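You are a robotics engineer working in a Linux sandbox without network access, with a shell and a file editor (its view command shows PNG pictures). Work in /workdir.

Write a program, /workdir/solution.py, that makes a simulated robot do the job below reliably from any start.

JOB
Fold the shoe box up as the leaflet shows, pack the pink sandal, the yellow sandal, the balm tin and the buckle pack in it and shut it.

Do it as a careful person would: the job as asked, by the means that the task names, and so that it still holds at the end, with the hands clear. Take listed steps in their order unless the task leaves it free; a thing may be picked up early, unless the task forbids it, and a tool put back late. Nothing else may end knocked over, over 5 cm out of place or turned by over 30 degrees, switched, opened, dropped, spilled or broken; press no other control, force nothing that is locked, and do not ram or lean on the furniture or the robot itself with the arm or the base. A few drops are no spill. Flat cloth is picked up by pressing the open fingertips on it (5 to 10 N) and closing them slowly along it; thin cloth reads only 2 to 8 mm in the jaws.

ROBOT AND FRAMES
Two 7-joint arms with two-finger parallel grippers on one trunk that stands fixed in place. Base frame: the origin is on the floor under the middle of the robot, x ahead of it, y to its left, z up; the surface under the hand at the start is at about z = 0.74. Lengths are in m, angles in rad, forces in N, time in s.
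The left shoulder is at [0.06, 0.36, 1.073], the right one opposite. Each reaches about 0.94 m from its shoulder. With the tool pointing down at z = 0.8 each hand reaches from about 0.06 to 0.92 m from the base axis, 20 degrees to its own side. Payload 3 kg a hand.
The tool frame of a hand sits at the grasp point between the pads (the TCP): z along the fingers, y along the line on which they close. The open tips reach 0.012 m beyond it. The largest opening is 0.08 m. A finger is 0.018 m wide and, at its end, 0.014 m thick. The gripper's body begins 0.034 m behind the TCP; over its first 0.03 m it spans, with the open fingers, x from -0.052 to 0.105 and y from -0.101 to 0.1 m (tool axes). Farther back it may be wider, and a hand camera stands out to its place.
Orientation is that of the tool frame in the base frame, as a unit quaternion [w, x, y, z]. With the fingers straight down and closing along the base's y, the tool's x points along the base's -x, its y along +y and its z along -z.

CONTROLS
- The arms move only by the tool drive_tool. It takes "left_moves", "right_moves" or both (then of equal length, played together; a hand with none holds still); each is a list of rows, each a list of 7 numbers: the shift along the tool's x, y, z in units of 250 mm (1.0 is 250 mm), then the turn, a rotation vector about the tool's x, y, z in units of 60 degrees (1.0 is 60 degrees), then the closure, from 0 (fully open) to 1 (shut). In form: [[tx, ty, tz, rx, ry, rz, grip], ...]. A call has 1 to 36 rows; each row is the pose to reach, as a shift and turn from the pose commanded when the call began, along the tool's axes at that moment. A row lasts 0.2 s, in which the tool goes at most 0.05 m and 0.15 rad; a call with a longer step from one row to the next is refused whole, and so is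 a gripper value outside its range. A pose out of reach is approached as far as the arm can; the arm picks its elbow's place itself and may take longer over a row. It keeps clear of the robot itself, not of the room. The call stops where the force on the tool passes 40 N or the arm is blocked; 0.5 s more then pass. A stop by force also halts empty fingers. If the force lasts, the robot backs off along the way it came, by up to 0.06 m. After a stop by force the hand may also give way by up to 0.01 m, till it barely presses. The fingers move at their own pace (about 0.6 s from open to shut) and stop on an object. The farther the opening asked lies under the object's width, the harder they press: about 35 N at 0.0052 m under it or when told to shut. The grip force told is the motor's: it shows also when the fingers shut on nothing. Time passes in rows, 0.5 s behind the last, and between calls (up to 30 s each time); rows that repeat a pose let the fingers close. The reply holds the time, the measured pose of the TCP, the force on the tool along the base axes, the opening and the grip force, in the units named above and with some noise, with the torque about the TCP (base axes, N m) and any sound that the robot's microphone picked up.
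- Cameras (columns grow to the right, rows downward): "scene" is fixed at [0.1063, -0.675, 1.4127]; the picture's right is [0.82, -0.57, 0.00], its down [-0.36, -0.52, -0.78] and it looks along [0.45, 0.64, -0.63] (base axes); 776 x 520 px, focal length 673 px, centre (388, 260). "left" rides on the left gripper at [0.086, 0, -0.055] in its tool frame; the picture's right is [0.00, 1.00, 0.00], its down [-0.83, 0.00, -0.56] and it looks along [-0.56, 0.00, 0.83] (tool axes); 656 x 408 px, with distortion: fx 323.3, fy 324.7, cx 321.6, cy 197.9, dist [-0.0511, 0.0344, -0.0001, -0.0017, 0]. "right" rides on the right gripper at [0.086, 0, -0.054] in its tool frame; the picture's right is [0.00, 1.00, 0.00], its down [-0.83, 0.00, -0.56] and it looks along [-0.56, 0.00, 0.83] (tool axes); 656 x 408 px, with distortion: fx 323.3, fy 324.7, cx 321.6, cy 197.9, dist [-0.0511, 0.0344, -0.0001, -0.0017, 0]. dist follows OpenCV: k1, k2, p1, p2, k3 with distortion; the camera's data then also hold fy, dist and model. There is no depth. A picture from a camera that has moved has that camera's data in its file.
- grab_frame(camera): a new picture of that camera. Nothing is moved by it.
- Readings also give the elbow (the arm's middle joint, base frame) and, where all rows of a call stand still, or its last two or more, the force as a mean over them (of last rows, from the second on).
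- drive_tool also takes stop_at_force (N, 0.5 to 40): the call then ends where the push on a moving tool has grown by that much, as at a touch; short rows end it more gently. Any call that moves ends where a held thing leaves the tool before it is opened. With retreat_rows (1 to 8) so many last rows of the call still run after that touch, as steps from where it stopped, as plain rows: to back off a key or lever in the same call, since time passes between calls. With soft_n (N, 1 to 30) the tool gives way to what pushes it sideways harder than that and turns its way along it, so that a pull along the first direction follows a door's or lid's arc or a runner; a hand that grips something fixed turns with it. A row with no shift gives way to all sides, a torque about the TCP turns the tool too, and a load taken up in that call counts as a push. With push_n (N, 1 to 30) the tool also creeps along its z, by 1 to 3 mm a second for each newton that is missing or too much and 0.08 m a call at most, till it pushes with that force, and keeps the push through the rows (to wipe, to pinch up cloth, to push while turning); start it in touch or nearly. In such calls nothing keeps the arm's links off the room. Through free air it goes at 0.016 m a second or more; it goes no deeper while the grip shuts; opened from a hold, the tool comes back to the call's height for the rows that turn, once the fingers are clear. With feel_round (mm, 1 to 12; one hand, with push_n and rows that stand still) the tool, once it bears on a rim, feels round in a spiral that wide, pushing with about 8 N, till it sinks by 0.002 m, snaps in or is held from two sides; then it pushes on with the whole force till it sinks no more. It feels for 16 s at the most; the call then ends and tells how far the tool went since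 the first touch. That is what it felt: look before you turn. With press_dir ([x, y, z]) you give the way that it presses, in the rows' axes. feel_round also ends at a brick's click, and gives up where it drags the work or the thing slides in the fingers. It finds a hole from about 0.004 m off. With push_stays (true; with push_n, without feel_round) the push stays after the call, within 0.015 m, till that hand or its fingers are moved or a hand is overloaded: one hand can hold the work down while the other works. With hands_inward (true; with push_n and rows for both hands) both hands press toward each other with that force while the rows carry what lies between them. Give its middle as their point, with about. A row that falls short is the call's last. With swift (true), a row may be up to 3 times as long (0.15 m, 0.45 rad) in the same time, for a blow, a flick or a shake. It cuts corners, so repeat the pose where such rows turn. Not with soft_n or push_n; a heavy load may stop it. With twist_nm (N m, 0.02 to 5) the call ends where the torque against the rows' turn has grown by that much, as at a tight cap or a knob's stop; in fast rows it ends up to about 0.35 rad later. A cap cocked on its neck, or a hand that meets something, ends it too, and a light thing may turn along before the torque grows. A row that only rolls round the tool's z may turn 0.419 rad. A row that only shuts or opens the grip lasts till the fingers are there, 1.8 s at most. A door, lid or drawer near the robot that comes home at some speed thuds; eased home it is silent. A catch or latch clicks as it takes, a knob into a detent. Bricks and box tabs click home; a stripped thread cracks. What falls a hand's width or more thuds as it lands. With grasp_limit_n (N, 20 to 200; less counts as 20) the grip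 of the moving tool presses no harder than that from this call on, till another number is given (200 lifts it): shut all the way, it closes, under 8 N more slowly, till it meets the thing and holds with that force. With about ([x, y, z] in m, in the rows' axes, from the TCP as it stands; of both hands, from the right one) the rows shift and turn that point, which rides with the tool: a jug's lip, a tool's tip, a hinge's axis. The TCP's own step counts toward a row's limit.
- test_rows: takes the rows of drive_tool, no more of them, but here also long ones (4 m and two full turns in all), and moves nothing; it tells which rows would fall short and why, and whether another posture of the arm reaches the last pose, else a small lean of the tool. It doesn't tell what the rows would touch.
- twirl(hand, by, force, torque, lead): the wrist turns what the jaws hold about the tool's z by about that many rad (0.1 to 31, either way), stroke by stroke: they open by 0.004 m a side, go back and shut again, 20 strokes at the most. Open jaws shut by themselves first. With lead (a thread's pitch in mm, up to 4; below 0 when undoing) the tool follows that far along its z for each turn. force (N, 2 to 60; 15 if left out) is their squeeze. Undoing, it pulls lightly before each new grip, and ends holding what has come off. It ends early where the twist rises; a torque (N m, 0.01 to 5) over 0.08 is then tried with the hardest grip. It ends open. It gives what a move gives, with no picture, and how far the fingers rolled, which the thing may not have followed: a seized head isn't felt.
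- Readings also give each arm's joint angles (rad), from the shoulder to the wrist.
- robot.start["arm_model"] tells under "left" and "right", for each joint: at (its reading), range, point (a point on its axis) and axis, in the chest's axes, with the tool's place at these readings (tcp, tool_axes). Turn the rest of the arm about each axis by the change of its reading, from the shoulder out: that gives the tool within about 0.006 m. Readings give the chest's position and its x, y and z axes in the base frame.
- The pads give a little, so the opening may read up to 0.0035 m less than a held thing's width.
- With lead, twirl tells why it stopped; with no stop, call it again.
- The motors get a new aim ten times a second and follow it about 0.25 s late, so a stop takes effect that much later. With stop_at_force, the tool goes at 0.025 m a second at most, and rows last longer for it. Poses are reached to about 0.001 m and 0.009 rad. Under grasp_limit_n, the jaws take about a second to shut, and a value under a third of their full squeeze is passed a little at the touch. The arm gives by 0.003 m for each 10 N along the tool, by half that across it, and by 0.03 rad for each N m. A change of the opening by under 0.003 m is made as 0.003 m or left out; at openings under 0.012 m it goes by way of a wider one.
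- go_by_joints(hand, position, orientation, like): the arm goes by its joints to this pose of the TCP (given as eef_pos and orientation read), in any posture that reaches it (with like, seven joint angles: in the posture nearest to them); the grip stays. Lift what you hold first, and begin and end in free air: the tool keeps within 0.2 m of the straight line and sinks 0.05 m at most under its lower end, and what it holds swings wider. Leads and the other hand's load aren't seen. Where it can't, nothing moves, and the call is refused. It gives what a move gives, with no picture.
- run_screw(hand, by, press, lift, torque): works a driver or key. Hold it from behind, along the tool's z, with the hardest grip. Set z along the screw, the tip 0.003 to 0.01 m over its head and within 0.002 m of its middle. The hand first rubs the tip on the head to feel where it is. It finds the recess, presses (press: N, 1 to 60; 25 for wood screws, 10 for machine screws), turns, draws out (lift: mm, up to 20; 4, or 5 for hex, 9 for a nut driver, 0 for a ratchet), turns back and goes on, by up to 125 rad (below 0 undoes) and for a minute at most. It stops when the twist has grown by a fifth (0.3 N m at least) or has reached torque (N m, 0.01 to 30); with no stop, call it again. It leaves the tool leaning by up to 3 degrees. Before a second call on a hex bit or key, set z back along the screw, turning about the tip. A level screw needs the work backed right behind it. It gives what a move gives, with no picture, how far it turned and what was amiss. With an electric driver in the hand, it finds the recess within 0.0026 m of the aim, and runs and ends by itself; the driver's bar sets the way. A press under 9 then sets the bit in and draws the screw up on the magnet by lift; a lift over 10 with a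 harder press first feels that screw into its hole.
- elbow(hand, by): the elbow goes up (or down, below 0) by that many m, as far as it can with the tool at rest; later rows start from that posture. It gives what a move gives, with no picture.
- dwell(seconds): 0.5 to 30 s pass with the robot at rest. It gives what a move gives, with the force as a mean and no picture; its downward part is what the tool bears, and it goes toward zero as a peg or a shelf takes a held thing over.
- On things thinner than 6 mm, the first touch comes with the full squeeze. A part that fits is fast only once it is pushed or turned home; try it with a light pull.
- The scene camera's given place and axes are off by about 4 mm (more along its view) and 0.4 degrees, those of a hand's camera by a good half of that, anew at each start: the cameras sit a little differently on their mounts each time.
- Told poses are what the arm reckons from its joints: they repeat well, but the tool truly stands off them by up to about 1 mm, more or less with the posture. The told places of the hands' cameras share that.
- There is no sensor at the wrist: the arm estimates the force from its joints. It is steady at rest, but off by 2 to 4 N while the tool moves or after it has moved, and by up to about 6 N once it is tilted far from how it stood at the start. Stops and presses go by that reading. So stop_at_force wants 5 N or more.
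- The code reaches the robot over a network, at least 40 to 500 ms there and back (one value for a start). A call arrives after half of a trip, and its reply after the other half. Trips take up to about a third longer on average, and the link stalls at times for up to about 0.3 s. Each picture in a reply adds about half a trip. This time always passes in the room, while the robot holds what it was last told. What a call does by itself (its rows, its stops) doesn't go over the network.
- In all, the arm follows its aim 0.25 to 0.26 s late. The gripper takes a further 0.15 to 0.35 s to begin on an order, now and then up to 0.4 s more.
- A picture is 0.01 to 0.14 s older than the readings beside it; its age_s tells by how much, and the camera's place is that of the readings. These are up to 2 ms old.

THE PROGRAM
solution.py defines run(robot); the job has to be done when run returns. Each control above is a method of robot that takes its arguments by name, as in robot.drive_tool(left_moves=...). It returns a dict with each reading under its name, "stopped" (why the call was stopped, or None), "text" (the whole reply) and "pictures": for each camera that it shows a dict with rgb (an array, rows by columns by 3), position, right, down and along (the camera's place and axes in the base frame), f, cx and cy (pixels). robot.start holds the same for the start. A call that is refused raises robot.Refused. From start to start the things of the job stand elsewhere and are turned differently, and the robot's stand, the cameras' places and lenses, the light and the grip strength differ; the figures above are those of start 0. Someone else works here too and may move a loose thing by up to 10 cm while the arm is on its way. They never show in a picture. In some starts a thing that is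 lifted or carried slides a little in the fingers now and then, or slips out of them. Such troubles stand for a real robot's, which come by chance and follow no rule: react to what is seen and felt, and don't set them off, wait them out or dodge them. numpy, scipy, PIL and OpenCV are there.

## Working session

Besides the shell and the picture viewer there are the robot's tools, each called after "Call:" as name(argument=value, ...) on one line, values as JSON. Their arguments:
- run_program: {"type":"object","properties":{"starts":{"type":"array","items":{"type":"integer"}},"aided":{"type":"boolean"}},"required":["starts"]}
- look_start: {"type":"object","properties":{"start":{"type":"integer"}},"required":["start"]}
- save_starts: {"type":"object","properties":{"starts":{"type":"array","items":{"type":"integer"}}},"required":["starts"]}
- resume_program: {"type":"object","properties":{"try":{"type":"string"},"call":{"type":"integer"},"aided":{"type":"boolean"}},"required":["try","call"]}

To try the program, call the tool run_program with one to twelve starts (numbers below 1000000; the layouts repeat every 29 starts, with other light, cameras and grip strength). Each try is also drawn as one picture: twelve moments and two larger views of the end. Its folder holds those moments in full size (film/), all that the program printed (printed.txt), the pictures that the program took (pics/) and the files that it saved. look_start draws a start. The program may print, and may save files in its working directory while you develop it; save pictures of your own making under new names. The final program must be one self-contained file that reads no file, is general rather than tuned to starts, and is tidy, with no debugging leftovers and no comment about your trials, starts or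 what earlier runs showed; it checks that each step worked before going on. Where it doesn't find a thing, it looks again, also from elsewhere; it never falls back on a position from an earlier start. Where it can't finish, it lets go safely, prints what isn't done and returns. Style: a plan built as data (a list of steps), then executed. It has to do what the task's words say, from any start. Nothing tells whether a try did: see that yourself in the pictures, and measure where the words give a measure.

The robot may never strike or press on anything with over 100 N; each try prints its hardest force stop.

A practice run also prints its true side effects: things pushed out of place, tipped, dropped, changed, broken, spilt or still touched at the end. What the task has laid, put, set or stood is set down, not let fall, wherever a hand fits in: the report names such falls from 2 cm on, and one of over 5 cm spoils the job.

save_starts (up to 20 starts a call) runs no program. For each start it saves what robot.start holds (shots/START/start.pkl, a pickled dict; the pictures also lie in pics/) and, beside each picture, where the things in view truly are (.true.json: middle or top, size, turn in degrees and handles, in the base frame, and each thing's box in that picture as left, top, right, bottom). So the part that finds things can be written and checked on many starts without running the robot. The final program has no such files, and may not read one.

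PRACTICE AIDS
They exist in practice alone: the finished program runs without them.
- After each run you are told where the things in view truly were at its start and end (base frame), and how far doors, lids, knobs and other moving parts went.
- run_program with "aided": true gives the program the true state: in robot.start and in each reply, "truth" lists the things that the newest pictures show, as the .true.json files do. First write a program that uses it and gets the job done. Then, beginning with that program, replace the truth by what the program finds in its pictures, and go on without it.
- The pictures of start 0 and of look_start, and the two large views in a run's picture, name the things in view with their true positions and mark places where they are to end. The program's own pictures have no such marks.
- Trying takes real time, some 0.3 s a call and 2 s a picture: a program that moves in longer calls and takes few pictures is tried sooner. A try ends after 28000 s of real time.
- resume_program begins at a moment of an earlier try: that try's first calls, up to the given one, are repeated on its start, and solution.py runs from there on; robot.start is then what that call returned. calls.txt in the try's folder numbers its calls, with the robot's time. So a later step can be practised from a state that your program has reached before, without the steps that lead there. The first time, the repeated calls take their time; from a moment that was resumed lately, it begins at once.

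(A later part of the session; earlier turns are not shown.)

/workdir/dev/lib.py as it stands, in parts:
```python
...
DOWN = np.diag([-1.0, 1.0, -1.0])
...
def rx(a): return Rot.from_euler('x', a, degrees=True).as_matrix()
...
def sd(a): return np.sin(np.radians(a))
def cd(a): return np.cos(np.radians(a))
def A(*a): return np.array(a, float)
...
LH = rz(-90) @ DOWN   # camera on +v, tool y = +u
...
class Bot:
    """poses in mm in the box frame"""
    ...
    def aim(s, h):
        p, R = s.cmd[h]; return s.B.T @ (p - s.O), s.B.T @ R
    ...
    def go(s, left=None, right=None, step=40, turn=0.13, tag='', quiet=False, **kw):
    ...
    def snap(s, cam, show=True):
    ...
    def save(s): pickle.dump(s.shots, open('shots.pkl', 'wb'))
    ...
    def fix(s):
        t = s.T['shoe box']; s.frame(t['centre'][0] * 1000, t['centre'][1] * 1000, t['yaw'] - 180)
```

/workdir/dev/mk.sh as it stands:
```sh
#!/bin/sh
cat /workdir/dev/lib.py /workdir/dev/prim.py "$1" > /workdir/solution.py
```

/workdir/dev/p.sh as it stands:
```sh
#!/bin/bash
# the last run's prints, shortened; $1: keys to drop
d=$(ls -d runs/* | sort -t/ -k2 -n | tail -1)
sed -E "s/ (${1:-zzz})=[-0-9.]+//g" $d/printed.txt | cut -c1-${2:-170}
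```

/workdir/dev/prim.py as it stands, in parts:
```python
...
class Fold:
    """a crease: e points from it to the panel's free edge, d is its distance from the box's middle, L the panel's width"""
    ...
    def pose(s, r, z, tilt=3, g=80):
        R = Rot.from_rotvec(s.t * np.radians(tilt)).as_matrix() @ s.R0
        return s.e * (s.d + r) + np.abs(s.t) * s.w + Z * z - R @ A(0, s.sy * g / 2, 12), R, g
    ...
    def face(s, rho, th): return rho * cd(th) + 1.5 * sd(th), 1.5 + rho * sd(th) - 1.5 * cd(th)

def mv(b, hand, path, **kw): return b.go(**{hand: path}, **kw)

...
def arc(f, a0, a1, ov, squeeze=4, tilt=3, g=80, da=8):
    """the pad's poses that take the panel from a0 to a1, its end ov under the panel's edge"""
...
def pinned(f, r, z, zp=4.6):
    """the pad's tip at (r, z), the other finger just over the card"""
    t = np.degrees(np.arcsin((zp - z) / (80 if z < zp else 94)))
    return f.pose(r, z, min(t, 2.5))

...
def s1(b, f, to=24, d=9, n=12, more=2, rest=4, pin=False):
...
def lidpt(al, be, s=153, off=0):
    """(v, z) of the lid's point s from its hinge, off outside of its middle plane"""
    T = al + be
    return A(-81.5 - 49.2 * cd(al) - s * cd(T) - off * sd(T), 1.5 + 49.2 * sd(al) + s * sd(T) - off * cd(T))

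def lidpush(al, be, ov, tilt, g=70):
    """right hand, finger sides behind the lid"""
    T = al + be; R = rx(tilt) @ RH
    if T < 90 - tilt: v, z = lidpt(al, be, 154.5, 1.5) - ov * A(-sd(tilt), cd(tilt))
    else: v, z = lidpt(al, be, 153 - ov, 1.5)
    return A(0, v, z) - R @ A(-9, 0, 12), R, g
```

Call:
resume_program(try="054_start16", call=240, aided=true)

```text
start 16: the program ran to its end; ended at 465 s after 14 calls; force stops 0; side effects: bx box lid is still touched; picture: runs/055_start16/film.png
truly, at the start (base frame, m): shoe box middle [0.522, 0.097, 0.741], turned -175.0 degrees; pink sandal middle [0.419, 0.385, 0.76], turned 167.0 degrees; shoe box inside top [0.522, 0.096, 0.743], turned -175.0 degrees; yellow sandal middle [0.414, -0.405, 0.76], turned -136.0 degrees; balm tin middle [0.75, 0.258, 0.75], turned -134.0 degrees; buckle pack middle [0.554, -0.323, 0.751], turned -135.0 degrees; shoe box inner wall middle [0.509, 0.258, 0.741], turned to -0.0 degrees (shut 90.0, open 0.0); shoe box wall top middle [0.511, 0.231, 0.741], turned to -0.0 degrees (shut 90.0, open 0.0); shoe box front wall middle [0.513, 0.203, 0.741], turned to -0.0 degrees (shut 90.0, open 0.0); shoe box lid flap middle [0.548, -0.206, 0.741], turned to 0.0 degrees (shut 90.0, open 0.0); shoe box right front ear middle [0.383, 0.193, 0.741], turned to -0.0 degrees (shut 90.0, open 0.0); shoe box lid middle [0.54, -0.109, 0.741], turned to 0.0 degrees (shut 90.0, open 0.0); shoe box left front ear middle [0.644, 0.215, 0.741], turned to -0.0 degrees (shut 90.0, open 0.0); shoe box left lid wing middle [0.66, -0.102, 0.741], turned to 0.0 degrees (shut 90.0, open 0.0); shoe box right side middle [0.392, 0.086, 0.741], turned to 0.0 degrees (shut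 90.0, open 0.0); shoe box right lid wing middle [0.42, -0.123, 0.741], turned to 0.0 degrees (shut 90.0, open 0.0)
truly, at the end (base frame, m): shoe box middle [0.525, 0.112, 0.741], turned -174.0 degrees; yellow sandal middle [0.414, -0.405, 0.76], turned -136.0 degrees; balm tin middle [0.75, 0.258, 0.75], turned -134.0 degrees; buckle pack middle [0.554, -0.323, 0.751], turned -135.0 degrees; shoe box lid flap middle [0.518, 0.179, 0.791], turned to 97.7 degrees (shut 90.0, open 0.0); shoe box wall top middle [0.517, 0.19, 0.791], turned to 85.0 degrees (shut 90.0, open 0.0); shoe box inner wall middle [0.517, 0.186, 0.767], turned to 94.1 degrees (shut 90.0, open 0.0); shoe box front wall middle [0.516, 0.193, 0.766], turned to 89.4 degrees (shut 90.0, open 0.0); shoe box lid middle [0.526, 0.104, 0.801], turned to 85.1 degrees (shut 90.0, open 0.0); shoe box right lid wing middle [0.427, 0.099, 0.783], turned to 100.0 degrees (shut 90.0, open 0.0); shoe box right side middle [0.419, 0.101, 0.766], turned to 90.1 degrees (shut 90.0, open 0.0); shoe box back wall middle [0.534, 0.03, 0.766], turned to 87.2 degrees (shut 90.0, open 0.0); box leaflet middle [0.836, -0.062, 0.873], turned -88.0 degrees
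truly, parts that move: shoe box inner wall turns from 90 (shut) to 0 (open) degrees: -0 at the start, -0 to 95.8 on the way, 94.1 at the end; shoe box wall top turns from 90 (shut) to 0 (open) degrees: -0 at the start, -0 to 85 on the way, 85 at the end; shoe box front wall turns from 90 (shut) to 0 (open) degrees: -0 at the start, -0 to 89.7 on the way, 89.4 at the end; shoe box lid flap turns from 90 (shut) to 0 (open) degrees: 0 at the start, 0 to 132.5 on the way, 97.7 at the end; shoe box right front ear turns from 90 (shut) to 0 (open) degrees: -0 at the start, -0 to -0 on the way, -0 at the end; shoe box lid turns from 90 (shut) to 0 (open) degrees: 0 at the start, 0 to 92.9 on the way, 85.1 at the end; shoe box left front ear turns from 90 (shut) to 0 (open) degrees: -0 at the start, -0 to -0 on the way, -0 at the end; shoe box left lid wing turns from 90 (shut) to 0 (open) degrees: 0 at the start, 0 to 96.4 on the way, 96.2 at the end
2 press l z99.8 F[-2.2  0.3 -1.1] | r [ 4.2 55.6 61.1] e[0. 0. 0.] F[-3.  -7.5 21. ] g31.7
3   [left] box [1. 1. 1.] yaw -174.0 tilt 0 wt=84.2 iw=94.9 lf=97.8 fw=89.5 l=92.1 llw=96.2 ls=90.1 rlw=100.1 rs=90.1 bw=90.5
4   [scene] box [1. 1. 1.] yaw -174.0 tilt 0 wt=84.2 iw=94.9 lf=97.9 fw=89.5 l=92.1 llw=96.2 ls=90.1 rlw=100.1 rs=90.1 bw=90.5
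5   [left] box [1. 2. 1.] yaw -174.0 tilt 0 wt=84.2 iw=94.9 lf=99.6 fw=89.5 l=92.2 llw=96.2 ls=90.1 rlw=100 rs=90.1 bw=90.5
6 up l z99.6 F[-2.6  0.6 -1.4] | r [ 4.3 55.6 61.6] e[ 1.   0.9 -3.5] F[ 1.8 -1.6 11.7] g31.7
7   [left] box [1. 2. 1.] yaw -174.0 tilt 0 wt=84.4 iw=94.7 lf=99.3 fw=89.5 l=92.5 llw=96.2 ls=90.1 rlw=100 rs=90.1 bw=90.2
8 up l z99.6 F[-2.7  0.4 -1.5] | r [ 2.3 54.6 62. ] e[-1.  -0.1 -8.1] F[-1.1 -1.9  6. ] g31.7
9   [left] box [-1.  1.  1.] yaw -174.0 tilt 0 wt=84.9 iw=94.3 lf=97.9 fw=89.4 l=92.9 llw=96.2 ls=90.1 rlw=100 rs=90.1 bw=89.8
10 up l z99.5 F[-2.7  0.5 -1.4] | r [ 2.  53.7 67.7] e[ -1.3  -1.  -10.4] F[-0.1  0.3  0. ] g32.0
11   [left] box [-1.  0.  1.] yaw -174.0 tilt 0 wt=85 lf=97.7 iw=94.1 fw=89.4 l=90.7 llw=96.2 rlw=100 ls=90.1 rs=90.1 bw=88.9
12 up l z99.5 F[-2.6  0.5 -1.3] | r [ 2.2 54.1 81.8] e[ -1.2  -0.6 -10.3] F[-0.5 -1.2  0. ] g32.0
13   [left] box [-1.  2.  1.] yaw -174.0 tilt 0 lf=97.7 wt=85 iw=94.1 fw=89.4 l=85.1 llw=96.2 rlw=100 ls=90.1 rs=90.1 bw=87.2
```

```bash
cd /workdir; python3 dev/vis.py 2 1 2; ls runs/0*/film | head -0; ls tmp | head -40
```

```text
a.png
b.png
g.py
m.png
rect.py
top.py
```

View /workdir/tmp/a.png

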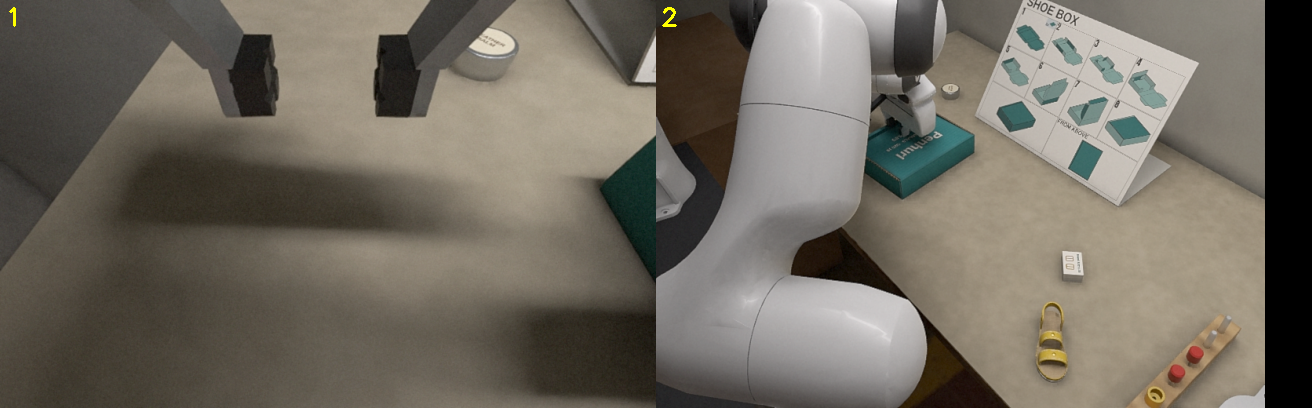

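```bash
cd /workdir
cat > dev/e22.py <<'EOF'
def run(robot):
    b = Bot(robot); b.snap('right', False); b.fix()
    f = Fold('right', DOWN, (0, -1), 283.7, 0, 41.3); L = f.L
    z0 = s1(b, f, pin=True); b.fix()
    P = lambda r, z: pinned(f, r, z, 4 + z0)
    def at(a, ov=7, squeeze=7):
        r, z = f.face(L, a); z = max(z - ov, z0); t = np.degrees(np.arcsin((4 + z0 - z) / 94))
        return P(r - ov * sd(t) - squeeze * np.clip((70 - a) / 40, 0, 1), z)
    mv(b, 'right', [f.pose(L + r, z0 + z, 2.5) for r, z in ((6, 2), (4, .5), (2, 0), (0, 0), (-2, 0), (-4, 0))] + [at(a) for a in np.arange(12, 61, 6)], tag='s2')
    mv(b, 'right', [P(35, 29), P(48, 20)], quiet=True); b.snap('right'); b.fix()
    mv(b, 'right', [f.pose(46, 8)] + arc(f, 24, 98, 10, squeeze=0), tag='over')
    b.r.dwell(seconds=2); b.snap('right')
    mv(b, 'right', arc(f, 98, 35, 10, squeeze=0, da=15) + [f.pose(45, 70)], quiet=True); b.snap('right')
    def grip(al, be, g, s=34, fl=52, lag=0):
        T = al + be; k = fl + T - 90; v, z = lidpt(al, be) + s * A(sd(k), cd(k))
        return A(0, v, z), rx(-(k - lag)) @ DOWN, g
    mv(b, 'right', [grip(0, 0, 30, 80), grip(0, 0, 30), grip(0, 0, 0), grip(0, 0, 0)], tag='grip'); b.snap('right')
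    mv(b, 'right', [grip(a, a / 10, 0, fl=52 - a / 6) for a in np.arange(4, 61, 4)], tag='lift'); b.r.dwell(seconds=3); b.snap('right')
    mv(b, 'right', [grip(a, 1, 0) for a in (50, 40, 30)] + [grip(30, 1, 50)] * 2 + [grip(30, 1, 50, 90)], tag='open'); b.snap('right')
    def at(T):
        be = np.interp(T, [10, 105], [0, 15]) if T <= 105 else T - 90
        return lidpush(T - be, be, 15, np.interp(T, [20, 60], [42, 32]))
    p, R, g = at(20)
    mv(b, 'right', [(p + A(0, -50, 90), R, g), (p + A(0, -20, 0), R, g)], tag='behind'); b.snap('right')
    mv(b, 'right', [at(T) for T in np.arange(20, 121, 5)], tag='raise'); b.r.dwell(seconds=8); b.snap('scene')
    mv(b, 'right', [at(T) for T in np.arange(110, 39, -10)], tag='back'); b.snap('scene')
    b.go(left=[(A(0, 78, 30), DOWN, 30)] * 3 + [(A(0, 78, 100), DOWN, 30), (A(0, 130, 100), LH, 60)], tag='off'); b.snap('left'); b.snap('scene')
    b.save()
EOF
dev/mk.sh dev/e22.py
```

```text
(no output)
```

Call:
resume_program(try="049_start16", call=174, aided=true)

```text
start 16: the program ran to its end; ended at 390 s after 31 calls; force stops 1, the hardest at 40 N; side effects: none; picture: runs/056_start16/film.png
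truly, at the start (base frame, m): shoe box middle [0.522, 0.097, 0.741], turned -175.0 degrees; pink sandal middle [0.419, 0.385, 0.76], turned 167.0 degrees; shoe box inside top [0.522, 0.096, 0.743], turned -175.0 degrees; yellow sandal middle [0.414, -0.405, 0.76], turned -136.0 degrees; balm tin middle [0.75, 0.258, 0.75], turned -134.0 degrees; buckle pack middle [0.554, -0.323, 0.751], turned -135.0 degrees; shoe box inner wall middle [0.509, 0.258, 0.741], turned to -0.0 degrees (shut 90.0, open 0.0); shoe box wall top middle [0.511, 0.231, 0.741], turned to -0.0 degrees (shut 90.0, open 0.0); shoe box front wall middle [0.513, 0.203, 0.741], turned to -0.0 degrees (shut 90.0, open 0.0); shoe box lid flap middle [0.548, -0.206, 0.741], turned to 0.0 degrees (shut 90.0, open 0.0); shoe box right front ear middle [0.383, 0.193, 0.741], turned to -0.0 degrees (shut 90.0, open 0.0); shoe box lid middle [0.54, -0.109, 0.741], turned to 0.0 degrees (shut 90.0, open 0.0); shoe box left front ear middle [0.644, 0.215, 0.741], turned to -0.0 degrees (shut 90.0, open 0.0); shoe box left lid wing middle [0.66, -0.102, 0.741], turned to 0.0 degrees (shut 90.0, open 0.0); shoe box right side middle [0.392, 0.086, 0.741], turned to 0.0 degrees (shut 90.0, open 0.0); shoe box right lid wing middle [0.42, -0.123, 0.741], turned to 0.0 degrees (shut 90.0, open 0.0)
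truly, at the end (base frame, m): shoe box middle [0.529, 0.097, 0.742], turned -174.0 degrees; pink sandal middle [0.419, 0.385, 0.76], turned 167.0 degrees; shoe box inside top [0.529, 0.096, 0.743], turned -174.0 degrees; yellow sandal middle [0.414, -0.405, 0.76], turned -136.0 degrees; balm tin middle [0.75, 0.258, 0.75], turned -134.0 degrees; buckle pack middle [0.555, -0.309, 0.751], turned -135.0 degrees; shoe box wall top middle [0.521, 0.175, 0.791], turned to 84.2 degrees (shut 90.0, open 0.0); shoe box front wall middle [0.521, 0.179, 0.766], turned to 89.4 degrees (shut 90.0, open 0.0); shoe box inner wall middle [0.522, 0.172, 0.767], turned to 95.0 degrees (shut 90.0, open 0.0); shoe box lid flap middle [0.559, -0.198, 0.757], turned to 49.3 degrees (shut 90.0, open 0.0); shoe box right front ear middle [0.444, 0.167, 0.766], turned to 89.6 degrees (shut 90.0, open 0.0); shoe box left front ear middle [0.598, 0.183, 0.766], turned to 89.6 degrees (shut 90.0, open 0.0); shoe box lid middle [0.55, -0.109, 0.741], turned to -0.0 degrees (shut 90.0, open 0.0); shoe box left lid wing middle [0.65, -0.102, 0.76], turned to 96.4 degrees (shut 90.0, open 0.0); shoe box right lid wing middle [0.453, -0.122, 0.76], turned to 100.4 degrees (shut 90.0, open 0.0); shoe box right side middle [0.423, 0.086, 0.766], turned to 90.1 degrees (shut 90.0, open 0.0)
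truly, parts that move: shoe box inner wall turns from 90 (shut) to 0 (open) degrees: -0 at the start, -0 to 96.2 on the way, 95 at the end; shoe box wall top turns from 90 (shut) to 0 (open) degrees: -0 at the start, -0 to 84.6 on the way, 84.2 at the end; shoe box front wall turns from 90 (shut) to 0 (open) degrees: -0 at the start, -0 to 90.5 on the way, 89.4 at the end; shoe box lid flap turns from 90 (shut) to 0 (open) degrees: 0 at the start, 0 to 91.2 on the way, 49.3 at the end; shoe box right front ear turns from 90 (shut) to 0 (open) degrees: -0 at the start, -0 to 89.6 on the way, 89.6 at the end; shoe box lid turns from 90 (shut) to 0 (open) degrees: 0 at the start, 0 to 1.4 on the way, -0 at the end; shoe box left front ear turns from 90 (shut) to 0 (open) degrees: -0 at the start, -0 to 89.6 on the way, 89.6 at the end; shoe box left lid wing turns from 90 (shut) to 0 (open) degrees: 0 at the start, 0 to 96.4 on the way, 96.4 at the end
0.1 rs=90.1 lbe=88.7 rbe=86.7
7 s2 l z30.5 F[-0.7  8.8 -0.1] | r [   0.5 -267.    31.4] e[ 0.5 -3.   0.7] F[ -1.5 -10.1  -0.2] g79.9
9   [right] box [0. 0. 2.] yaw -174.0 tilt 0 iw=96 fw=89.7 wt=84.5 lf=19.4 llw=96.4 rlw=100.4 ls=90.1 rs=90.1 lbe=88.7 rbe=86.7
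10 over l z30.6 F[-1.8  7.4  0.6] | r [   0.6 -243.4   50.6] e[ 0.6 -1.9  3.8] F[-3.4 -6.9  6.6] g79.9
11   [right] box [0. 2. 2.] yaw -174.0 tilt 0 iw=96 fw=90 wt=84.6 lf=91.2 llw=96.4 rlw=100.4 ls=90.1 rs=90.1 lbe=88.7 rbe=86.7
13   [right] box [0. 0. 2.] yaw -174.0 tilt 0 iw=95.9 fw=89.6 wt=84.6 lf=49.3 ls=90.1 rs=90.1 llw=96.4 rlw=100.4 lbe=88.7 rbe=86.7
   ! stopped in row 8 (right hand): the force on the tool passed its limit at 40 N (the readings are from after the stop); the commanded pose is now the measured one
14 grip l z30.6 F[-1.2  0.2 -0.2] | r [   4.6 -317.5   46.5] e[0. 0. 0.] F[-0.7  0.4  0.5] g0.0
15   [right] box [0. 0. 2.] yaw -174.0 tilt 0 iw=95.9 fw=89.5 wt=84.6 lf=49.3 lfe=89.6 ls=90.1 rs=90.1 llw=96.4 rlw=100.4 lbe=88.7
16 lift l z30.7 F[-0.8  1.2  0.7] | r [  -0.2 -160.1  218.3] e[-0.2 -2.2  2.1] F[-1.2 -3.   0.7] g0.0
17   [right] box [0. 0. 2.] yaw -174.0 tilt 0 iw=95.9 fw=89.5 wt=84.6 ls=90.1 rs=90.1 lbe=88.7 rbe=86.7 llw=96.4 rlw=100.4
18 open l z30.5 F[-1.   0.6 -0.3] | r [  -1.  -268.4  194.5] e[-1.  -2.1  0.3] F[-1.1  0.2  0.3] g50.2
19   [right] box [0. 0. 2.] yaw -174.0 tilt 0 iw=95.9 fw=89.5 wt=84.6 lfe=89.6 ls=90.1 rs=90.1 lbe=88.7 rbe=86.7 lf=49.3
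20 behind l z30.5 F[-1.6  0.3 -0.9] | r [  -0.2 -297.9   58.8] e[-0.2  0.6 -1.4] F[-2.8  0.7  2.4] g70.9
21   [right] box [0. 0. 2.] yaw -174.0 tilt 0 iw=95.9 fw=89.6 wt=84.6 lf=49.3 ls=90.1 rs=90.1 llw=96.4 rlw=100.4 lbe=88.7 rbe=86.7
22 raise l z30.5 F[-1.6  1.9 -1.2] | r [ -1.1 -29.6 180.1] e[-1.1 -1.9  3.7] F[-1.8 -0.9  1.5] g70.9
23   [scene] box [0. 0. 2.] yaw -174.0 tilt 0 iw=95.9 fw=89.6 wt=84.6 ls=90.1 rs=90.1 lbe=88.7 rbe=86.7 rlw=100.4 llw=96.4
24 back l z30.5 F[-1.3  1.9 -1.7] | r [  -0.5 -247.   120.4] e[-0.5 -0.6  0.1] F[-1.6  1.6  1.1] g70.9
25   [scene] box [0. 0. 2.] yaw -174.0 tilt 0 iw=95.9 fw=89.5 wt=84.6 lf=49.3 ls=90.1 rs=90.1 llw=96.4 rlw=100.4 lbe=88.7 rbe=86.7
26 off l [ -0.2 129.8 100.3] e[-0.2 -0.2  0.3] F[-0.7  1.7 -0.7] g60.4 | r z120.5 F[1.5 0.6 1.7]
27   [left] box [-1. -1.  2.] yaw -174.0 tilt 0 wt=84.2 fw=89.4 iw=95 lf=49.3 llw=96.4 rlw=100.4 ls=90.1 rs=90.1 lbe=88.7
28   [scene] box [-1. -1.  2.] yaw -174.0 tilt 0 wt=84.2 fw=89.4 iw=95 lf=49.3 llw=96.4 rlw=100.4 rs=90.1 ls=90.1 lbe=88.7
```

```bash
cd /workdir; dev/p.sh 'iw|wt|fw|ls|rs|lfe|rfe|llw|rlw|lbe|rbe' | head -14
```

```text
  z0 1.1 d9 [-4.3 -0.1] F13 lifted [32.4 18. ] F17
6   [right] box [0. 0. 2.] yaw -174.0 tilt 0 lf=3.5
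7 s2 l z30.5 F[-0.7  8.8 -0.1] | r [   0.5 -267.    31.4] e[ 0.5 -3.   0.7] F[ -1.5 -10.1  -0.2] g79.9
9   [right] box [0. 0. 2.] yaw -174.0 tilt 0 lf=19.4
10 over l z30.6 F[-1.8  7.4  0.6] | r [   0.6 -243.4   50.6] e[ 0.6 -1.9  3.8] F[-3.4 -6.9  6.6] g79.9
11   [right] box [0. 2. 2.] yaw -174.0 tilt 0 lf=91.2
13   [right] box [0. 0. 2.] yaw -174.0 tilt 0 lf=49.3
   ! stopped in row 8 (right hand): the force on the tool passed its limit at 40 N (the readings are from after the stop); the commanded pose is now the measured one
14 grip l z30.6 F[-1.2  0.2 -0.2] | r [   4.6 -317.5   46.5] e[0. 0. 0.] F[-0.7  0.4  0.5] g0.0
15   [right] box [0. 0. 2.] yaw -174.0 tilt 0 lf=49.3
16 lift l z30.7 F[-0.8  1.2  0.7] | r [  -0.2 -160.1  218.3] e[-0.2 -2.2  2.1] F[-1.2 -3.   0.7] g0.0
17   [right] box [0. 0. 2.] yaw -174.0 tilt 0
18 open l z30.5 F[-1.   0.6 -0.3] | r [  -1.  -268.4  194.5] e[-1.  -2.1  0.3] F[-1.1  0.2  0.3] g50.2
19   [right] box [0. 0. 2.] yaw -174.0 tilt 0 lf=49.3
```

```bash
cd /workdir; cat > dev/e22.py <<'EOF'
def run(robot):
    b = Bot(robot); b.snap('right', False); b.fix()
    def grip(al, be, g, s=32):
        T = al + be; k = np.interp(T, [0, 36, 66], [-6, -4, 18]); v, z = lidpt(al, be) + s * A(sd(k), cd(k))
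        return A(0, v, z), rx(-k) @ DOWN, g
    mv(b, 'right', [grip(0, 0, 70, 80), grip(0, 0, 70), grip(0, 0, 0), grip(0, 0, 0)], tag='grip'); b.snap('right')
    mv(b, 'right', [grip(a, a / 10, 0) for a in np.arange(4, 61, 4)], tag='lift'); b.r.dwell(seconds=3); b.snap('right')
    mv(b, 'right', [grip(a, 1, 0) for a in (50, 40, 30)] + [grip(30, 1, 50)] * 2 + [grip(30, 1, 50, 90)], tag='open'); b.snap('right')
    def at(T):
        be = np.interp(T, [10, 105], [0, 15]) if T <= 105 else T - 90
        return lidpush(T - be, be, 15, np.interp(T, [20, 60], [42, 32]))
    p, R, g = at(20)
    mv(b, 'right', [(p + A(0, -50, 90), R, g), (p + A(0, -20, 0), R, g)], tag='behind'); b.snap('right')
    mv(b, 'right', [at(T) for T in np.arange(20, 121, 5)], tag='raise'); b.r.dwell(seconds=8); b.snap('scene')
    mv(b, 'right', [at(T) for T in np.arange(110, 39, -10)], tag='back'); b.snap('scene')
    b.go(left=[(A(0, 78, 30), DOWN, 30)] * 3 + [(A(0, 78, 100), DOWN, 30), (A(0, 130, 100), LH, 60)], tag='off'); b.snap('left'); b.snap('scene')
    b.save()
EOF
dev/mk.sh dev/e22.py
```

```text
(no output)
```

Call:
resume_program(try="056_start16", call=188, aided=true)

```text
start 16: the program ran to its end; ended at 393 s after 18 calls; force stops 0; side effects: none; picture: runs/057_start16/film.png
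truly, at the start (base frame, m): shoe box middle [0.522, 0.097, 0.741], turned -175.0 degrees; pink sandal middle [0.419, 0.385, 0.76], turned 167.0 degrees; shoe box inside top [0.522, 0.096, 0.743], turned -175.0 degrees; yellow sandal middle [0.414, -0.405, 0.76], turned -136.0 degrees; balm tin middle [0.75, 0.258, 0.75], turned -134.0 degrees; buckle pack middle [0.554, -0.323, 0.751], turned -135.0 degrees; shoe box inner wall middle [0.509, 0.258, 0.741], turned to -0.0 degrees (shut 90.0, open 0.0); shoe box wall top middle [0.511, 0.231, 0.741], turned to -0.0 degrees (shut 90.0, open 0.0); shoe box front wall middle [0.513, 0.203, 0.741], turned to -0.0 degrees (shut 90.0, open 0.0); shoe box lid flap middle [0.548, -0.206, 0.741], turned to 0.0 degrees (shut 90.0, open 0.0); shoe box right front ear middle [0.383, 0.193, 0.741], turned to -0.0 degrees (shut 90.0, open 0.0); shoe box lid middle [0.54, -0.109, 0.741], turned to 0.0 degrees (shut 90.0, open 0.0); shoe box left front ear middle [0.644, 0.215, 0.741], turned to -0.0 degrees (shut 90.0, open 0.0); shoe box left lid wing middle [0.66, -0.102, 0.741], turned to 0.0 degrees (shut 90.0, open 0.0); shoe box right side middle [0.392, 0.086, 0.741], turned to 0.0 degrees (shut 90.0, open 0.0); shoe box right lid wing middle [0.42, -0.123, 0.741], turned to 0.0 degrees (shut 90.0, open 0.0)
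truly, at the end (base frame, m): shoe box middle [0.53, 0.097, 0.741], turned -174.0 degrees; shoe box inside top [0.53, 0.095, 0.743], turned -174.0 degrees; yellow sandal middle [0.414, -0.405, 0.76], turned -136.0 degrees; balm tin middle [0.75, 0.258, 0.75], turned -134.0 degrees; buckle pack middle [0.554, -0.323, 0.751], turned -135.0 degrees; shoe box wall top middle [0.522, 0.175, 0.791], turned to 84.2 degrees (shut 90.0, open 0.0); shoe box lid flap middle [0.55, -0.097, 0.923], turned to 49.4 degrees (shut 90.0, open 0.0); shoe box front wall middle [0.522, 0.179, 0.766], turned to 89.4 degrees (shut 90.0, open 0.0); shoe box lid middle [0.546, -0.061, 0.84], turned to 12.9 degrees (shut 90.0, open 0.0); shoe box inner wall middle [0.522, 0.171, 0.767], turned to 94.9 degrees (shut 90.0, open 0.0); shoe box left lid wing middle [0.644, -0.037, 0.853], turned to 96.3 degrees (shut 90.0, open 0.0); shoe box right lid wing middle [0.447, -0.057, 0.853], turned to 100.3 degrees (shut 90.0, open 0.0); shoe box back wall middle [0.54, -0.002, 0.759], turned to 43.9 degrees (shut 90.0, open 0.0); shoe box left side middle [0.636, 0.108, 0.766], turned to 90.1 degrees (shut 90.0, open 0.0); shoe box right side middle [0.424, 0.086, 0.766], turned to 90.1 degrees (shut 90.0, open 0.0); shoe box left back ear middle [0.617, 0.027, 0.766], turned to 88.9 degrees (shut 90.0, open 0.0)
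truly, parts that move: shoe box inner wall turns from 90 (shut) to 0 (open) degrees: -0 at the start, -0 to 96.2 on the way, 94.9 at the end; shoe box wall top turns from 90 (shut) to 0 (open) degrees: -0 at the start, -0 to 84.7 on the way, 84.2 at the end; shoe box front wall turns from 90 (shut) to 0 (open) degrees: -0 at the start, -0 to 90.5 on the way, 89.4 at the end; shoe box lid flap turns from 90 (shut) to 0 (open) degrees: 0 at the start, 0 to 91.2 on the way, 49.4 at the end; shoe box right front ear turns from 90 (shut) to 0 (open) degrees: -0 at the start, -0 to -0 on the way, -0 at the end; shoe box lid turns from 90 (shut) to 0 (open) degrees: 0 at the start, -0.4 to 29 on the way, 12.9 at the end; shoe box left front ear turns from 90 (shut) to 0 (open) degrees: -0 at the start, -0 to 89.6 on the way, 89.6 at the end; shoe box left lid wing turns from 90 (shut) to 0 (open) degrees: 0 at the start, 0 to 96.4 on the way, 96.3 at the end
2 grip l z30.6 F[-1.   1.5  0.1] | r [  -0.  -287.1   34.3] e[-0. -0.  1.] F[-1.1 -1.4  1.5] g3.0
3   [right] box [0. 0. 2.] yaw -174.0 tilt 0 iw=95.9 fw=89.5 lf=83.6 wt=84.6 llw=96.4 rlw=100.4 ls=90.1 rs=90.1 lbe=88.7 rbe=86.7
4 lift l z30.5 F[-2.3  1.   0.2] | r [   0.2 -158.7  214.7] e[ 0.2 -0.2  0.4] F[-0.2 -3.1  2.3] g3.0
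5   [right] box [0. 1. 2.] yaw -174.0 tilt 0 iw=95.9 fw=89.6 lf=41 wt=84.6 l=12.2 ls=90.1 rs=90.1 llw=96.4 rlw=100.4 bw=54.6 lbe=88.7
6 open l z30.5 F[ 0.2  1.  -0.9] | r [  -0.1 -261.7  193.8] e[-0.1  0.2 -0.9] F[ 0.8 -0.1 -2.1] g50.5
7   [right] box [0. 0. 2.] yaw -174.0 tilt 0 iw=95.9 fw=89.5 wt=84.6 lfe=89.6 lf=49.4 ls=90.1 rs=90.1 llw=96.4 lbe=88.7 rlw=100.4
8 behind l z30.5 F[-0.8  0.9 -1.4] | r [  -0.1 -298.4   60.5] e[-0.1  0.1  0.3] F[-0.4 -0.8  1.1] g70.9
9   [right] box [0. 0. 2.] yaw -174.0 tilt 0 iw=95.9 fw=89.5 wt=84.6 lf=49.4 ls=90.1 rs=90.1 llw=96.4 rlw=100.4 lbe=88.7 rbe=86.9
10 raise l z30.5 F[-2.8  2.9  1. ] | r [  0.3 -28.3 176.7] e[ 0.3 -0.5  0.3] F[-0.6 -2.8  0.7] g70.9
11   [scene] box [0. 1. 2.] yaw -174.0 tilt 0 iw=95.9 fw=89.5 wt=84.6 lf=49.4 l=29 llw=96.3 rlw=100.3 ls=90.1 rs=90.1 bw=90.5 lbe=90
12 back l z30.6 F[-1.4  0.7 -1. ] | r [  -0.2 -246.2  120.7] e[-0.2  0.1  0.4] F[-2.2  0.2  2.5] g70.9
13   [scene] box [0. 0. 2.] yaw -174.0 tilt 0 iw=95.9 fw=89.5 wt=84.6 lf=49.4 l=12.9 ls=90.1 rs=90.1 llw=96.3 rlw=100.3 lbe=88.9 rbe=86.9
14 off l [  0.5 129.3 100.2] e[ 0.5 -0.7  0.2] F[-0.5 -0.  -0.8] g60.4 | r z120.4 F[0.2 0.3 0.6]
15   [left] box [-0. -1.  1.] yaw -174.0 tilt 0 wt=84.2 lf=49.4 fw=89.4 l=12.9 iw=94.9 llw=96.3 rlw=100.3 bw=43.9 ls=90.1 rs=90.1 lbe=88.9
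16   [scene] box [-0. -1.  1.] yaw -174.0 tilt 0 wt=84.2 lf=49.4 fw=89.4 l=12.9 iw=94.9 llw=96.3 rlw=100.3 bw=43.9 ls=90.1 rs=90.1 lbe=88.9
```

```bash
cd /workdir; cat >> dev/prim.py <<'EOF'

def lidfinger(T, g=60, sink=0):
    """right hand: front finger on the lid, from T=135 on with the rear finger behind the back wall"""
    if T >= 135:
        ga = 180 - T; lam = ga + 8
        for i in range(20):
            v, z = -83.5 + g * cd(lam), 42 + g * sd(lam)
            lam -= ((z - 50.7) * cd(ga) - (v + 81.5) * sd(ga) - 1.5 + sink) / g * 57
        R = rx(lam) @ DOWN
        return A(0, -83.5, 42) - R @ A(0, -g / 2, 12), R, g
    al = np.interp(T, [50, 110, 125], [42, 85, 90]); lam = 50; R = rx(lam) @ DOWN
    s = np.interp(T, [55, 90, 120, 135], [135, 110, 80, 55])
    v, z = lidpt(al, T - al, s + 14, 1.5)
    return A(0, v, z) - R @ A(0, g / 2 + 14, 12), R, g

def front(v, z, lam, g=60):
    """left hand: the back edge of the finger tips at (v, z)"""
    R = rx(-lam) @ LH
    return A(0, v, z) - R @ A(-9, 0, 12), R, g
EOF
cat > dev/e23.py <<'EOF'
def run(robot):
    b = Bot(robot); b.snap('left', False); b.fix()
    b.go(left=[front(100, 80, 25), front(95, 35, 25), front(84, 35, 25)], tag='stop')
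    p, R = b.aim('right'); q, Q, g = lidfinger(50)
    mv(b, 'right', [(p + A(0, -60, 30), R), (q + A(0, -60, 30), Q, g), (q + A(0, -15, 0), Q, g)], tag='behind'); b.snap('scene')
    for Ts in (range(50, 76, 5), range(80, 101, 5), range(105, 121, 5), range(125, 136, 5)):
        mv(b, 'right', [lidfinger(T) for T in Ts], tag=f'{Ts[-1]}'); b.snap('scene')
    b.go(left=[front(135, 35, 25), front(135, 57, 15)], tag='leave'); b.snap('scene')
    mv(b, 'right', [lidfinger(T) for T in range(140, 161, 5)], tag='160'); b.snap('scene')
    for v in (90, 80, 72, 68):
        b.go(left=[front(v, 57, 12)], tag=f'tuck {v}', step=8); b.snap('scene')
    mv(b, 'right', [lidfinger(T) for T in (163, 166, 169, 171)], tag='171'); b.snap('scene')
    b.go(left=[front(80, 57, 12), front(140, 90, 12)], tag='leave', step=10); b.snap('scene')
    mv(b, 'right', [lidfinger(T) for T in (174, 177, 180)], tag='180'); b.snap('scene')
    mv(b, 'right', [lidfinger(180, sink=3)] * 2, tag='sink'); b.snap('scene')
    p, R = b.aim('right'); mv(b, 'right', [(p + A(0, -5, 5), R), (p + A(0, -10, 60), R), (p + A(0, -150, 150), DOWN)], tag='away'); b.snap('scene')
    b.r.dwell(seconds=30); b.snap('scene')
    b.save()
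EOF
dev/mk.sh dev/e23.py
```

```text
(no output)
```

Call:
resume_program(try="057_start16", call=206, aided=true)

```text
start 16: the program ran to its end; ended at 455 s after 36 calls; force stops 1, the hardest at 40 N; side effects: none; picture: runs/058_start16/film.png
truly, at the start (base frame, m): shoe box middle [0.522, 0.097, 0.741], turned -175.0 degrees; pink sandal middle [0.419, 0.385, 0.76], turned 167.0 degrees; shoe box inside top [0.522, 0.096, 0.743], turned -175.0 degrees; yellow sandal middle [0.414, -0.405, 0.76], turned -136.0 degrees; balm tin middle [0.75, 0.258, 0.75], turned -134.0 degrees; buckle pack middle [0.554, -0.323, 0.751], turned -135.0 degrees; shoe box inner wall middle [0.509, 0.258, 0.741], turned to -0.0 degrees (shut 90.0, open 0.0); shoe box wall top middle [0.511, 0.231, 0.741], turned to -0.0 degrees (shut 90.0, open 0.0); shoe box front wall middle [0.513, 0.203, 0.741], turned to -0.0 degrees (shut 90.0, open 0.0); shoe box lid flap middle [0.548, -0.206, 0.741], turned to 0.0 degrees (shut 90.0, open 0.0); shoe box right front ear middle [0.383, 0.193, 0.741], turned to -0.0 degrees (shut 90.0, open 0.0); shoe box lid middle [0.54, -0.109, 0.741], turned to 0.0 degrees (shut 90.0, open 0.0); shoe box left front ear middle [0.644, 0.215, 0.741], turned to -0.0 degrees (shut 90.0, open 0.0); shoe box left lid wing middle [0.66, -0.102, 0.741], turned to 0.0 degrees (shut 90.0, open 0.0); shoe box right side middle [0.392, 0.086, 0.741], turned to 0.0 degrees (shut 90.0, open 0.0); shoe box right lid wing middle [0.42, -0.123, 0.741], turned to 0.0 degrees (shut 90.0, open 0.0)
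truly, at the end (base frame, m): shoe box middle [0.529, 0.111, 0.741], turned -174.0 degrees; pink sandal middle [0.419, 0.385, 0.76], turned 167.0 degrees; yellow sandal middle [0.414, -0.405, 0.76], turned -136.0 degrees; buckle pack middle [0.554, -0.323, 0.751], turned -135.0 degrees; shoe box wall top middle [0.52, 0.189, 0.791], turned to 84.3 degrees (shut 90.0, open 0.0); shoe box front wall middle [0.52, 0.192, 0.766], turned to 89.4 degrees (shut 90.0, open 0.0); shoe box inner wall middle [0.521, 0.185, 0.767], turned to 94.9 degrees (shut 90.0, open 0.0); shoe box lid flap middle [0.537, 0.034, 0.945], turned to 39.3 degrees (shut 90.0, open 0.0); shoe box lid middle [0.54, 0.009, 0.855], turned to 47.0 degrees (shut 90.0, open 0.0); shoe box left side middle [0.635, 0.122, 0.766], turned to 90.1 degrees (shut 90.0, open 0.0); shoe box right side middle [0.423, 0.099, 0.766], turned to 90.1 degrees (shut 90.0, open 0.0); shoe box right lid wing middle [0.44, 0.017, 0.856], turned to 100.1 degrees (shut 90.0, open 0.0); shoe box left lid wing middle [0.637, 0.039, 0.856], turned to 96.1 degrees (shut 90.0, open 0.0); shoe box back wall middle [0.539, 0.014, 0.761], turned to 50.6 degrees (shut 90.0, open 0.0); shoe box left back ear middle [0.616, 0.041, 0.766], turned to 88.6 degrees (shut 90.0, open 0.0); shoe box right back ear middle [0.459, 0.023, 0.766], turned to 87.2 degrees (shut 90.0, open 0.0)
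truly, parts that move: shoe box inner wall turns from 90 (shut) to 0 (open) degrees: -0 at the start, -0 to 95.9 on the way, 94.9 at the end; shoe box wall top turns from 90 (shut) to 0 (open) degrees: -0 at the start, -0 to 84.7 on the way, 84.3 at the end; shoe box front wall turns from 90 (shut) to 0 (open) degrees: -0 at the start, -0 to 90.1 on the way, 89.4 at the end; shoe box lid flap turns from 90 (shut) to 0 (open) degrees: 0 at the start, 0 to 83.6 on the way, 39.3 at the end; shoe box right front ear turns from 90 (shut) to 0 (open) degrees: -0 at the start, -0 to -0 on the way, -0 at the end; shoe box lid turns from 90 (shut) to 0 (open) degrees: 0 at the start, -0.4 to 85.8 on the way, 47 at the end; shoe box left front ear turns from 90 (shut) to 0 (open) degrees: -0 at the start, -0 to -0 on the way, -0 at the end; shoe box left lid wing turns from 90 (shut) to 0 (open) degrees: 0 at the start, 0 to 96.4 on the way, 96.1 at the end
lw=100.2 llw=96.3 ls=90.1 rs=90.1
17 tuck 90 l [  1.1 105.6  68.5] e[1.1 4.3 1.6] F[-1.9 11.6  2.3] g60.4 | r z69.9 F[-3.6 -9.4  5.1]
18   [scene] box [ 0. 12.  1.] yaw -174.0 tilt 0 wt=84.3 fw=89.4 bw=85 lf=54.6 l=65.4 lbe=89.3 rbe=89.3 rlw=100.2 llw=96.3 ls=90.1 rs=90.1
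   ! stopped in row 2 (right hand): the force on the tool passed its limit at 40 N (the readings are from after the stop); the commanded pose is now the measured one
19 tuck 80 l [ 0.4 97.8 68.1] e[0. 0. 0.] F[ 0.4 -0.8 -0.2] g60.4 | r z71.0 F[-0.4  1.6  3.8]
20   [scene] box [1. 9. 1.] yaw -174.0 tilt 0 wt=84.3 fw=89.4 bw=85.9 lf=57.4 l=66.2 lbe=89.3 rbe=89.3 rlw=100.2 llw=96.3 ls=90.1 rs=90.1
21 tuck 72 l [ 1.8 88.6 68.6] e[1.8 5.3 1.7] F[ 0.3 17.   4.2] g60.7 | r z72.7 F[ -4.2 -11.    6.5]
22   [scene] box [2. 3. 2.] yaw -174.0 tilt 1 wt=84.3 fw=89.4 bw=83.9 lf=60.5 l=68 lbe=89.2 rbe=89.2 llw=96.2 rlw=100.2 ls=90.1 rs=90.1
23 tuck 68 l [ 2.6 85.8 69.4] e[2.6 6.5 2.5] F[ 0.3 19.7  4. ] g60.7 | r z73.1 F[ -5.2 -12.7   6.8]
24   [scene] box [2. 3. 4.] yaw -174.0 tilt 2 wt=84.3 fw=89.4 lf=61.6 bw=84.1 l=68.8 lbe=89.2 rbe=89.2 llw=96.1 rlw=100.1 ls=90.1 rs=90.1
25 171 l z67.2 F[ 1.6 25.6 -3.2] | r [  3.9 -70.1  78. ] e[  3.9 -11.3  15.2] F[ -9.9 -23.7  23.9] g58.7
26   [scene] box [2. 3. 2.] yaw -174.0 tilt 1 wt=84.3 fw=89.4 iw=94.9 lf=60.7 l=68.4 bw=84 lbe=89.2 rbe=89.2 llw=96.1 rlw=100.1 ls=90.1 rs=90.1
27 leave l [  0.3 152.   99.5] e[ 0.3  0.7 -0.4] F[ 0.5 -1.3 -0.8] g60.4 | r z67.3 F[-0.  -1.2  5. ]
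28   [scene] box [0. 2. 1.] yaw -174.0 tilt 0 bw=90.3 l=74.6 lf=39 wt=84.3 lbe=89.8 rbe=89.8 fw=89.4 iw=94.9 llw=96.1 rlw=100.1 ls=90.1 rs=90.1
29 180 l z99.5 F[ 0.5 -1.4 -0.9] | r [  1.3 -58.2  63.7] e[ 1.3 -2.2  4.8] F[1.4 0.2 3.7] g61.1
30   [scene] box [0. 3. 1.] yaw -174.0 tilt 0 bw=90.3 l=83.6 lf=39 wt=84.3 lbe=89.8 rbe=89.8 fw=89.4 iw=94.9 llw=96.1 rlw=100.1 ls=90.1
31 sink l z99.5 F[ 0.6 -1.7 -0.8] | r [  1.6 -57.2  63.2] e[ 1.6 -2.   5.7] F[-0.6  0.5  7.5] g61.1
32   [scene] box [0. 3. 1.] yaw -174.0 tilt 0 bw=90.5 l=85.8 lf=38 wt=84.3 lbe=90 rbe=90 fw=89.5 llw=96.1 rlw=100.1 ls=90.1 rs=90.1
33 away l z99.3 F[ 0.6 -0.8 -1.6] | r [   1.4 -209.7  209.6] e[ 1.4 -4.5  2.1] F[ 0.4 -0.9  1.3] g61.1
34   [scene] box [ 0. 14.  1.] yaw -174.0 tilt 0 wt=84.3 fw=89.4 iw=94.9 lf=39.3 l=47 ls=90.1 rs=90.1 rlw=100.1 llw=96.1 bw=50.6 lbe=88.6 rbe=87.2
35   [scene] box [ 0. 14.  1.] yaw -174.0 tilt 0 wt=84.3 fw=89.4 iw=94.9 lf=39.3 l=47 ls=90.1 rs=90.1 rlw=100.1 llw=96.1 bw=50.6 lbe=88.6 rbe=87.2
```

```bash
cd /workdir; dev/p.sh 'iw|wt|fw|ls|rs|lfe|rfe|llw|rlw|lbe|rbe'
```

```text
2 stop l [ 0.2 97.4 41.2] e[ 0.2  0.2 -0.9] F[-0.7  2.8 -1.5] g60.4 | r z120.3 F[-0.5  2.7  1.9]
3 behind l z41.8 F[-0.8  0.9 -1.3] | r [   0.1 -267.5  121.1] e[ 0.1 -0.  -0.5] F[-0.3  0.1  0.1] g61.1
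4   [scene] box [0. 0. 1.] yaw -174.0 tilt 0 lf=49.4 l=12.9
5 75 l z41.8 F[-1.   0.9 -1.3] | r [   0.1 -180.2  147.8] e[ 0.1 -0.2 -0. ] F[1.4 1.5 1. ] g61.1
6   [scene] box [0. 0. 2.] yaw -174.0 tilt 0 l=15 lf=49.4 bw=60.3
7 100 l z41.8 F[-1.1  1.  -1.3] | r [   0.4 -111.7  135.9] e[ 0.4 -0.6 -0.2] F[-0.5  0.9  2.6] g61.1
8   [scene] box [0. 0. 1.] yaw -174.0 tilt 0 l=19.7 lf=49.4 bw=79.7
9 120 l z41.8 F[-1.1  1.8 -0.8] | r [  0.3 -75.5 107.2] e[ 0.3 -0.8  0.4] F[-2.7  0.3  2.9] g61.1
10   [scene] box [0. 1. 2.] yaw -174.0 tilt 0 l=27.9 bw=90.5 lf=49.3
11 135 l z41.9 F[-1.1  2.6 -1. ] | r [  0.2 -74.3  74.4] e[ 0.2 -0.4  1.5] F[-1.8  0.5  5.4] g61.4
12   [scene] box [0. 1. 1.] yaw -174.0 tilt 0 bw=90.5 l=41.8 lf=49.2
13 leave l [ -0.5 147.8  65.9] e[-0.5  1.  -0.4] F[ 0.5  1.  -1.9] g60.4 | r z73.7 F[-3.1  1.3  4.8]
14   [scene] box [1. 6. 1.] yaw -174.0 tilt 0 bw=90.5 l=37.4 lf=49.2
15 160 l z66.3 F[ 0.6  1.2 -1.7] | r [  0.4 -63.   68.9] e[ 0.4 -0.1  2. ] F[-0.3 -1.8  4.2] g61.1
16   [scene] box [ 0. 12.  1.] yaw -174.0 tilt 0 bw=90.5 l=61.1 lf=49.2
17 tuck 90 l [  1.1 105.6  68.5] e[1.1 4.3 1.6] F[-1.9 11.6  2.3] g60.4 | r z69.9 F[-3.6 -9.4  5.1]
18   [scene] box [ 0. 12.  1.] yaw -174.0 tilt 0 bw=85 lf=54.6 l=65.4
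   ! stopped in row 2 (right hand): the force on the tool passed its limit at 40 N (the readings are from after the stop); the commanded pose is now the measured one
19 tuck 80 l [ 0.4 97.8 68.1] e[0. 0. 0.] F[ 0.4 -0.8 -0.2] g60.4 | r z71.0 F[-0.4  1.6  3.8]
20   [scene] box [1. 9. 1.] yaw -174.0 tilt 0 bw=85.9 lf=57.4 l=66.2
21 tuck 72 l [ 1.8 88.6 68.6] e[1.8 5.3 1.7] F[ 0.3 17.   4.2] g60.7 | r z72.7 F[ -4.2 -11.    6.5]
22   [scene] box [2. 3. 2.] yaw -174.0 tilt 1 bw=83.9 lf=60.5 l=68
23 tuck 68 l [ 2.6 85.8 69.4] e[2.6 6.5 2.5] F[ 0.3 19.7  4. ] g60.7 | r z73.1 F[ -5.2 -12.7   6.8]
24   [scene] box [2. 3. 4.] yaw -174.0 tilt 2 lf=61.6 bw=84.1 l=68.8
25 171 l z67.2 F[ 1.6 25.6 -3.2] | r [  3.9 -70.1  78. ] e[  3.9 -11.3  15.2] F[ -9.9 -23.7  23.9] g58.7
26   [scene] box [2. 3. 2.] yaw -174.0 tilt 1 lf=60.7 l=68.4 bw=84
27 leave l [  0.3 152.   99.5] e[ 0.3  0.7 -0.4] F[ 0.5 -1.3 -0.8] g60.4 | r z67.3 F[-0.  -1.2  5. ]
28   [scene] box [0. 2. 1.] yaw -174.0 tilt 0 bw=90.3 l=74.6 lf=39
29 180 l z99.5 F[ 0.5 -1.4 -0.9] | r [  1.3 -58.2  63.7] e[ 1.3 -2.2  4.8] F[1.4 0.2 3.7] g61.1
30   [scene] box [0. 3. 1.] yaw -174.0 tilt 0 bw=90.3 l=83.6 lf=39
31 sink l z99.5 F[ 0.6 -1.7 -0.8] | r [  1.6 -57.2  63.2] e[ 1.6 -2.   5.7] F[-0.6  0.5  7.5] g61.1
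32   [scene] box [0. 3. 1.] yaw -174.0 tilt 0 bw=90.5 l=85.8 lf=38
33 away l z99.3 F[ 0.6 -0.8 -1.6] | r [   1.4 -209.7  209.6] e[ 1.4 -4.5  2.1] F[ 0.4 -0.9  1.3] g61.1
34   [scene] box [ 0. 14.  1.] yaw -174.0 tilt 0 lf=39.3 l=47 bw=50.6
35   [scene] box [ 0. 14.  1.] yaw -174.0 tilt 0 lf=39.3 l=47 bw=50.6
```

```bash
cd /workdir; cat >> dev/prim.py <<'EOF'

def flappt(ga, phi, a, off=1.5):
    d = phi - ga
    return A(-81.5 + 153 * cd(ga) + a * cd(d) + off * sd(d), 50.7 + 153 * sd(ga) - a * sd(d) + off * cd(d))
EOF
cat > dev/e24.py <<'EOF'
def run(robot):
    b = Bot(robot); b.snap('left', False); b.fix(); b.g['left'] = b.g['right'] = 60
    b.go(left=[front(140, 35, 25), front(140, 140, 35)], tag='leave')
    mv(b, 'right', [lidfinger(T) for T in range(140, 153, 4)], tag='152'); b.snap('left'); b.snap('scene', False)
    for phis in ((20, 40, 60), (70, 80, 90), (100, 110)):
        b.go(left=[front(*flappt(29, p, 31), 35) for p in phis], tag=f'tuck {phis[-1]}', step=8); b.snap('left')
    for gas in ((26, 23, 20), (18, 16), (14, 12)):
        b.go(left=[front(*flappt(ga + 1, 112 + (26 - ga) * .5, min(31, 31 - (21 - ga) * 1.5)), 35 - (29 - ga)) for ga in gas], right=[lidfinger(180 - ga) for ga in gas], tag=f'down {gas[-1]}', step=8); b.snap('left'); b.snap('scene', False)
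    b.go(left=[front(80, 68, 18), front(140, 100, 18)], tag='leave', step=10); b.snap('scene')
    mv(b, 'right', [lidfinger(T) for T in (171, 174, 177, 180)], tag='180'); b.snap('scene')
    mv(b, 'right', [lidfinger(180, sink=4)] * 2, tag='sink'); b.snap('scene')
    p, R = b.aim('right'); mv(b, 'right', [(p + A(0, -5, 5), R), (p + A(0, -10, 60), R), (p + A(0, -150, 150), DOWN)], tag='away'); b.snap('scene')
    b.r.dwell(seconds=30); b.snap('scene')
    b.save()
EOF
dev/mk.sh dev/e24.py
```

```text
(no output)
```

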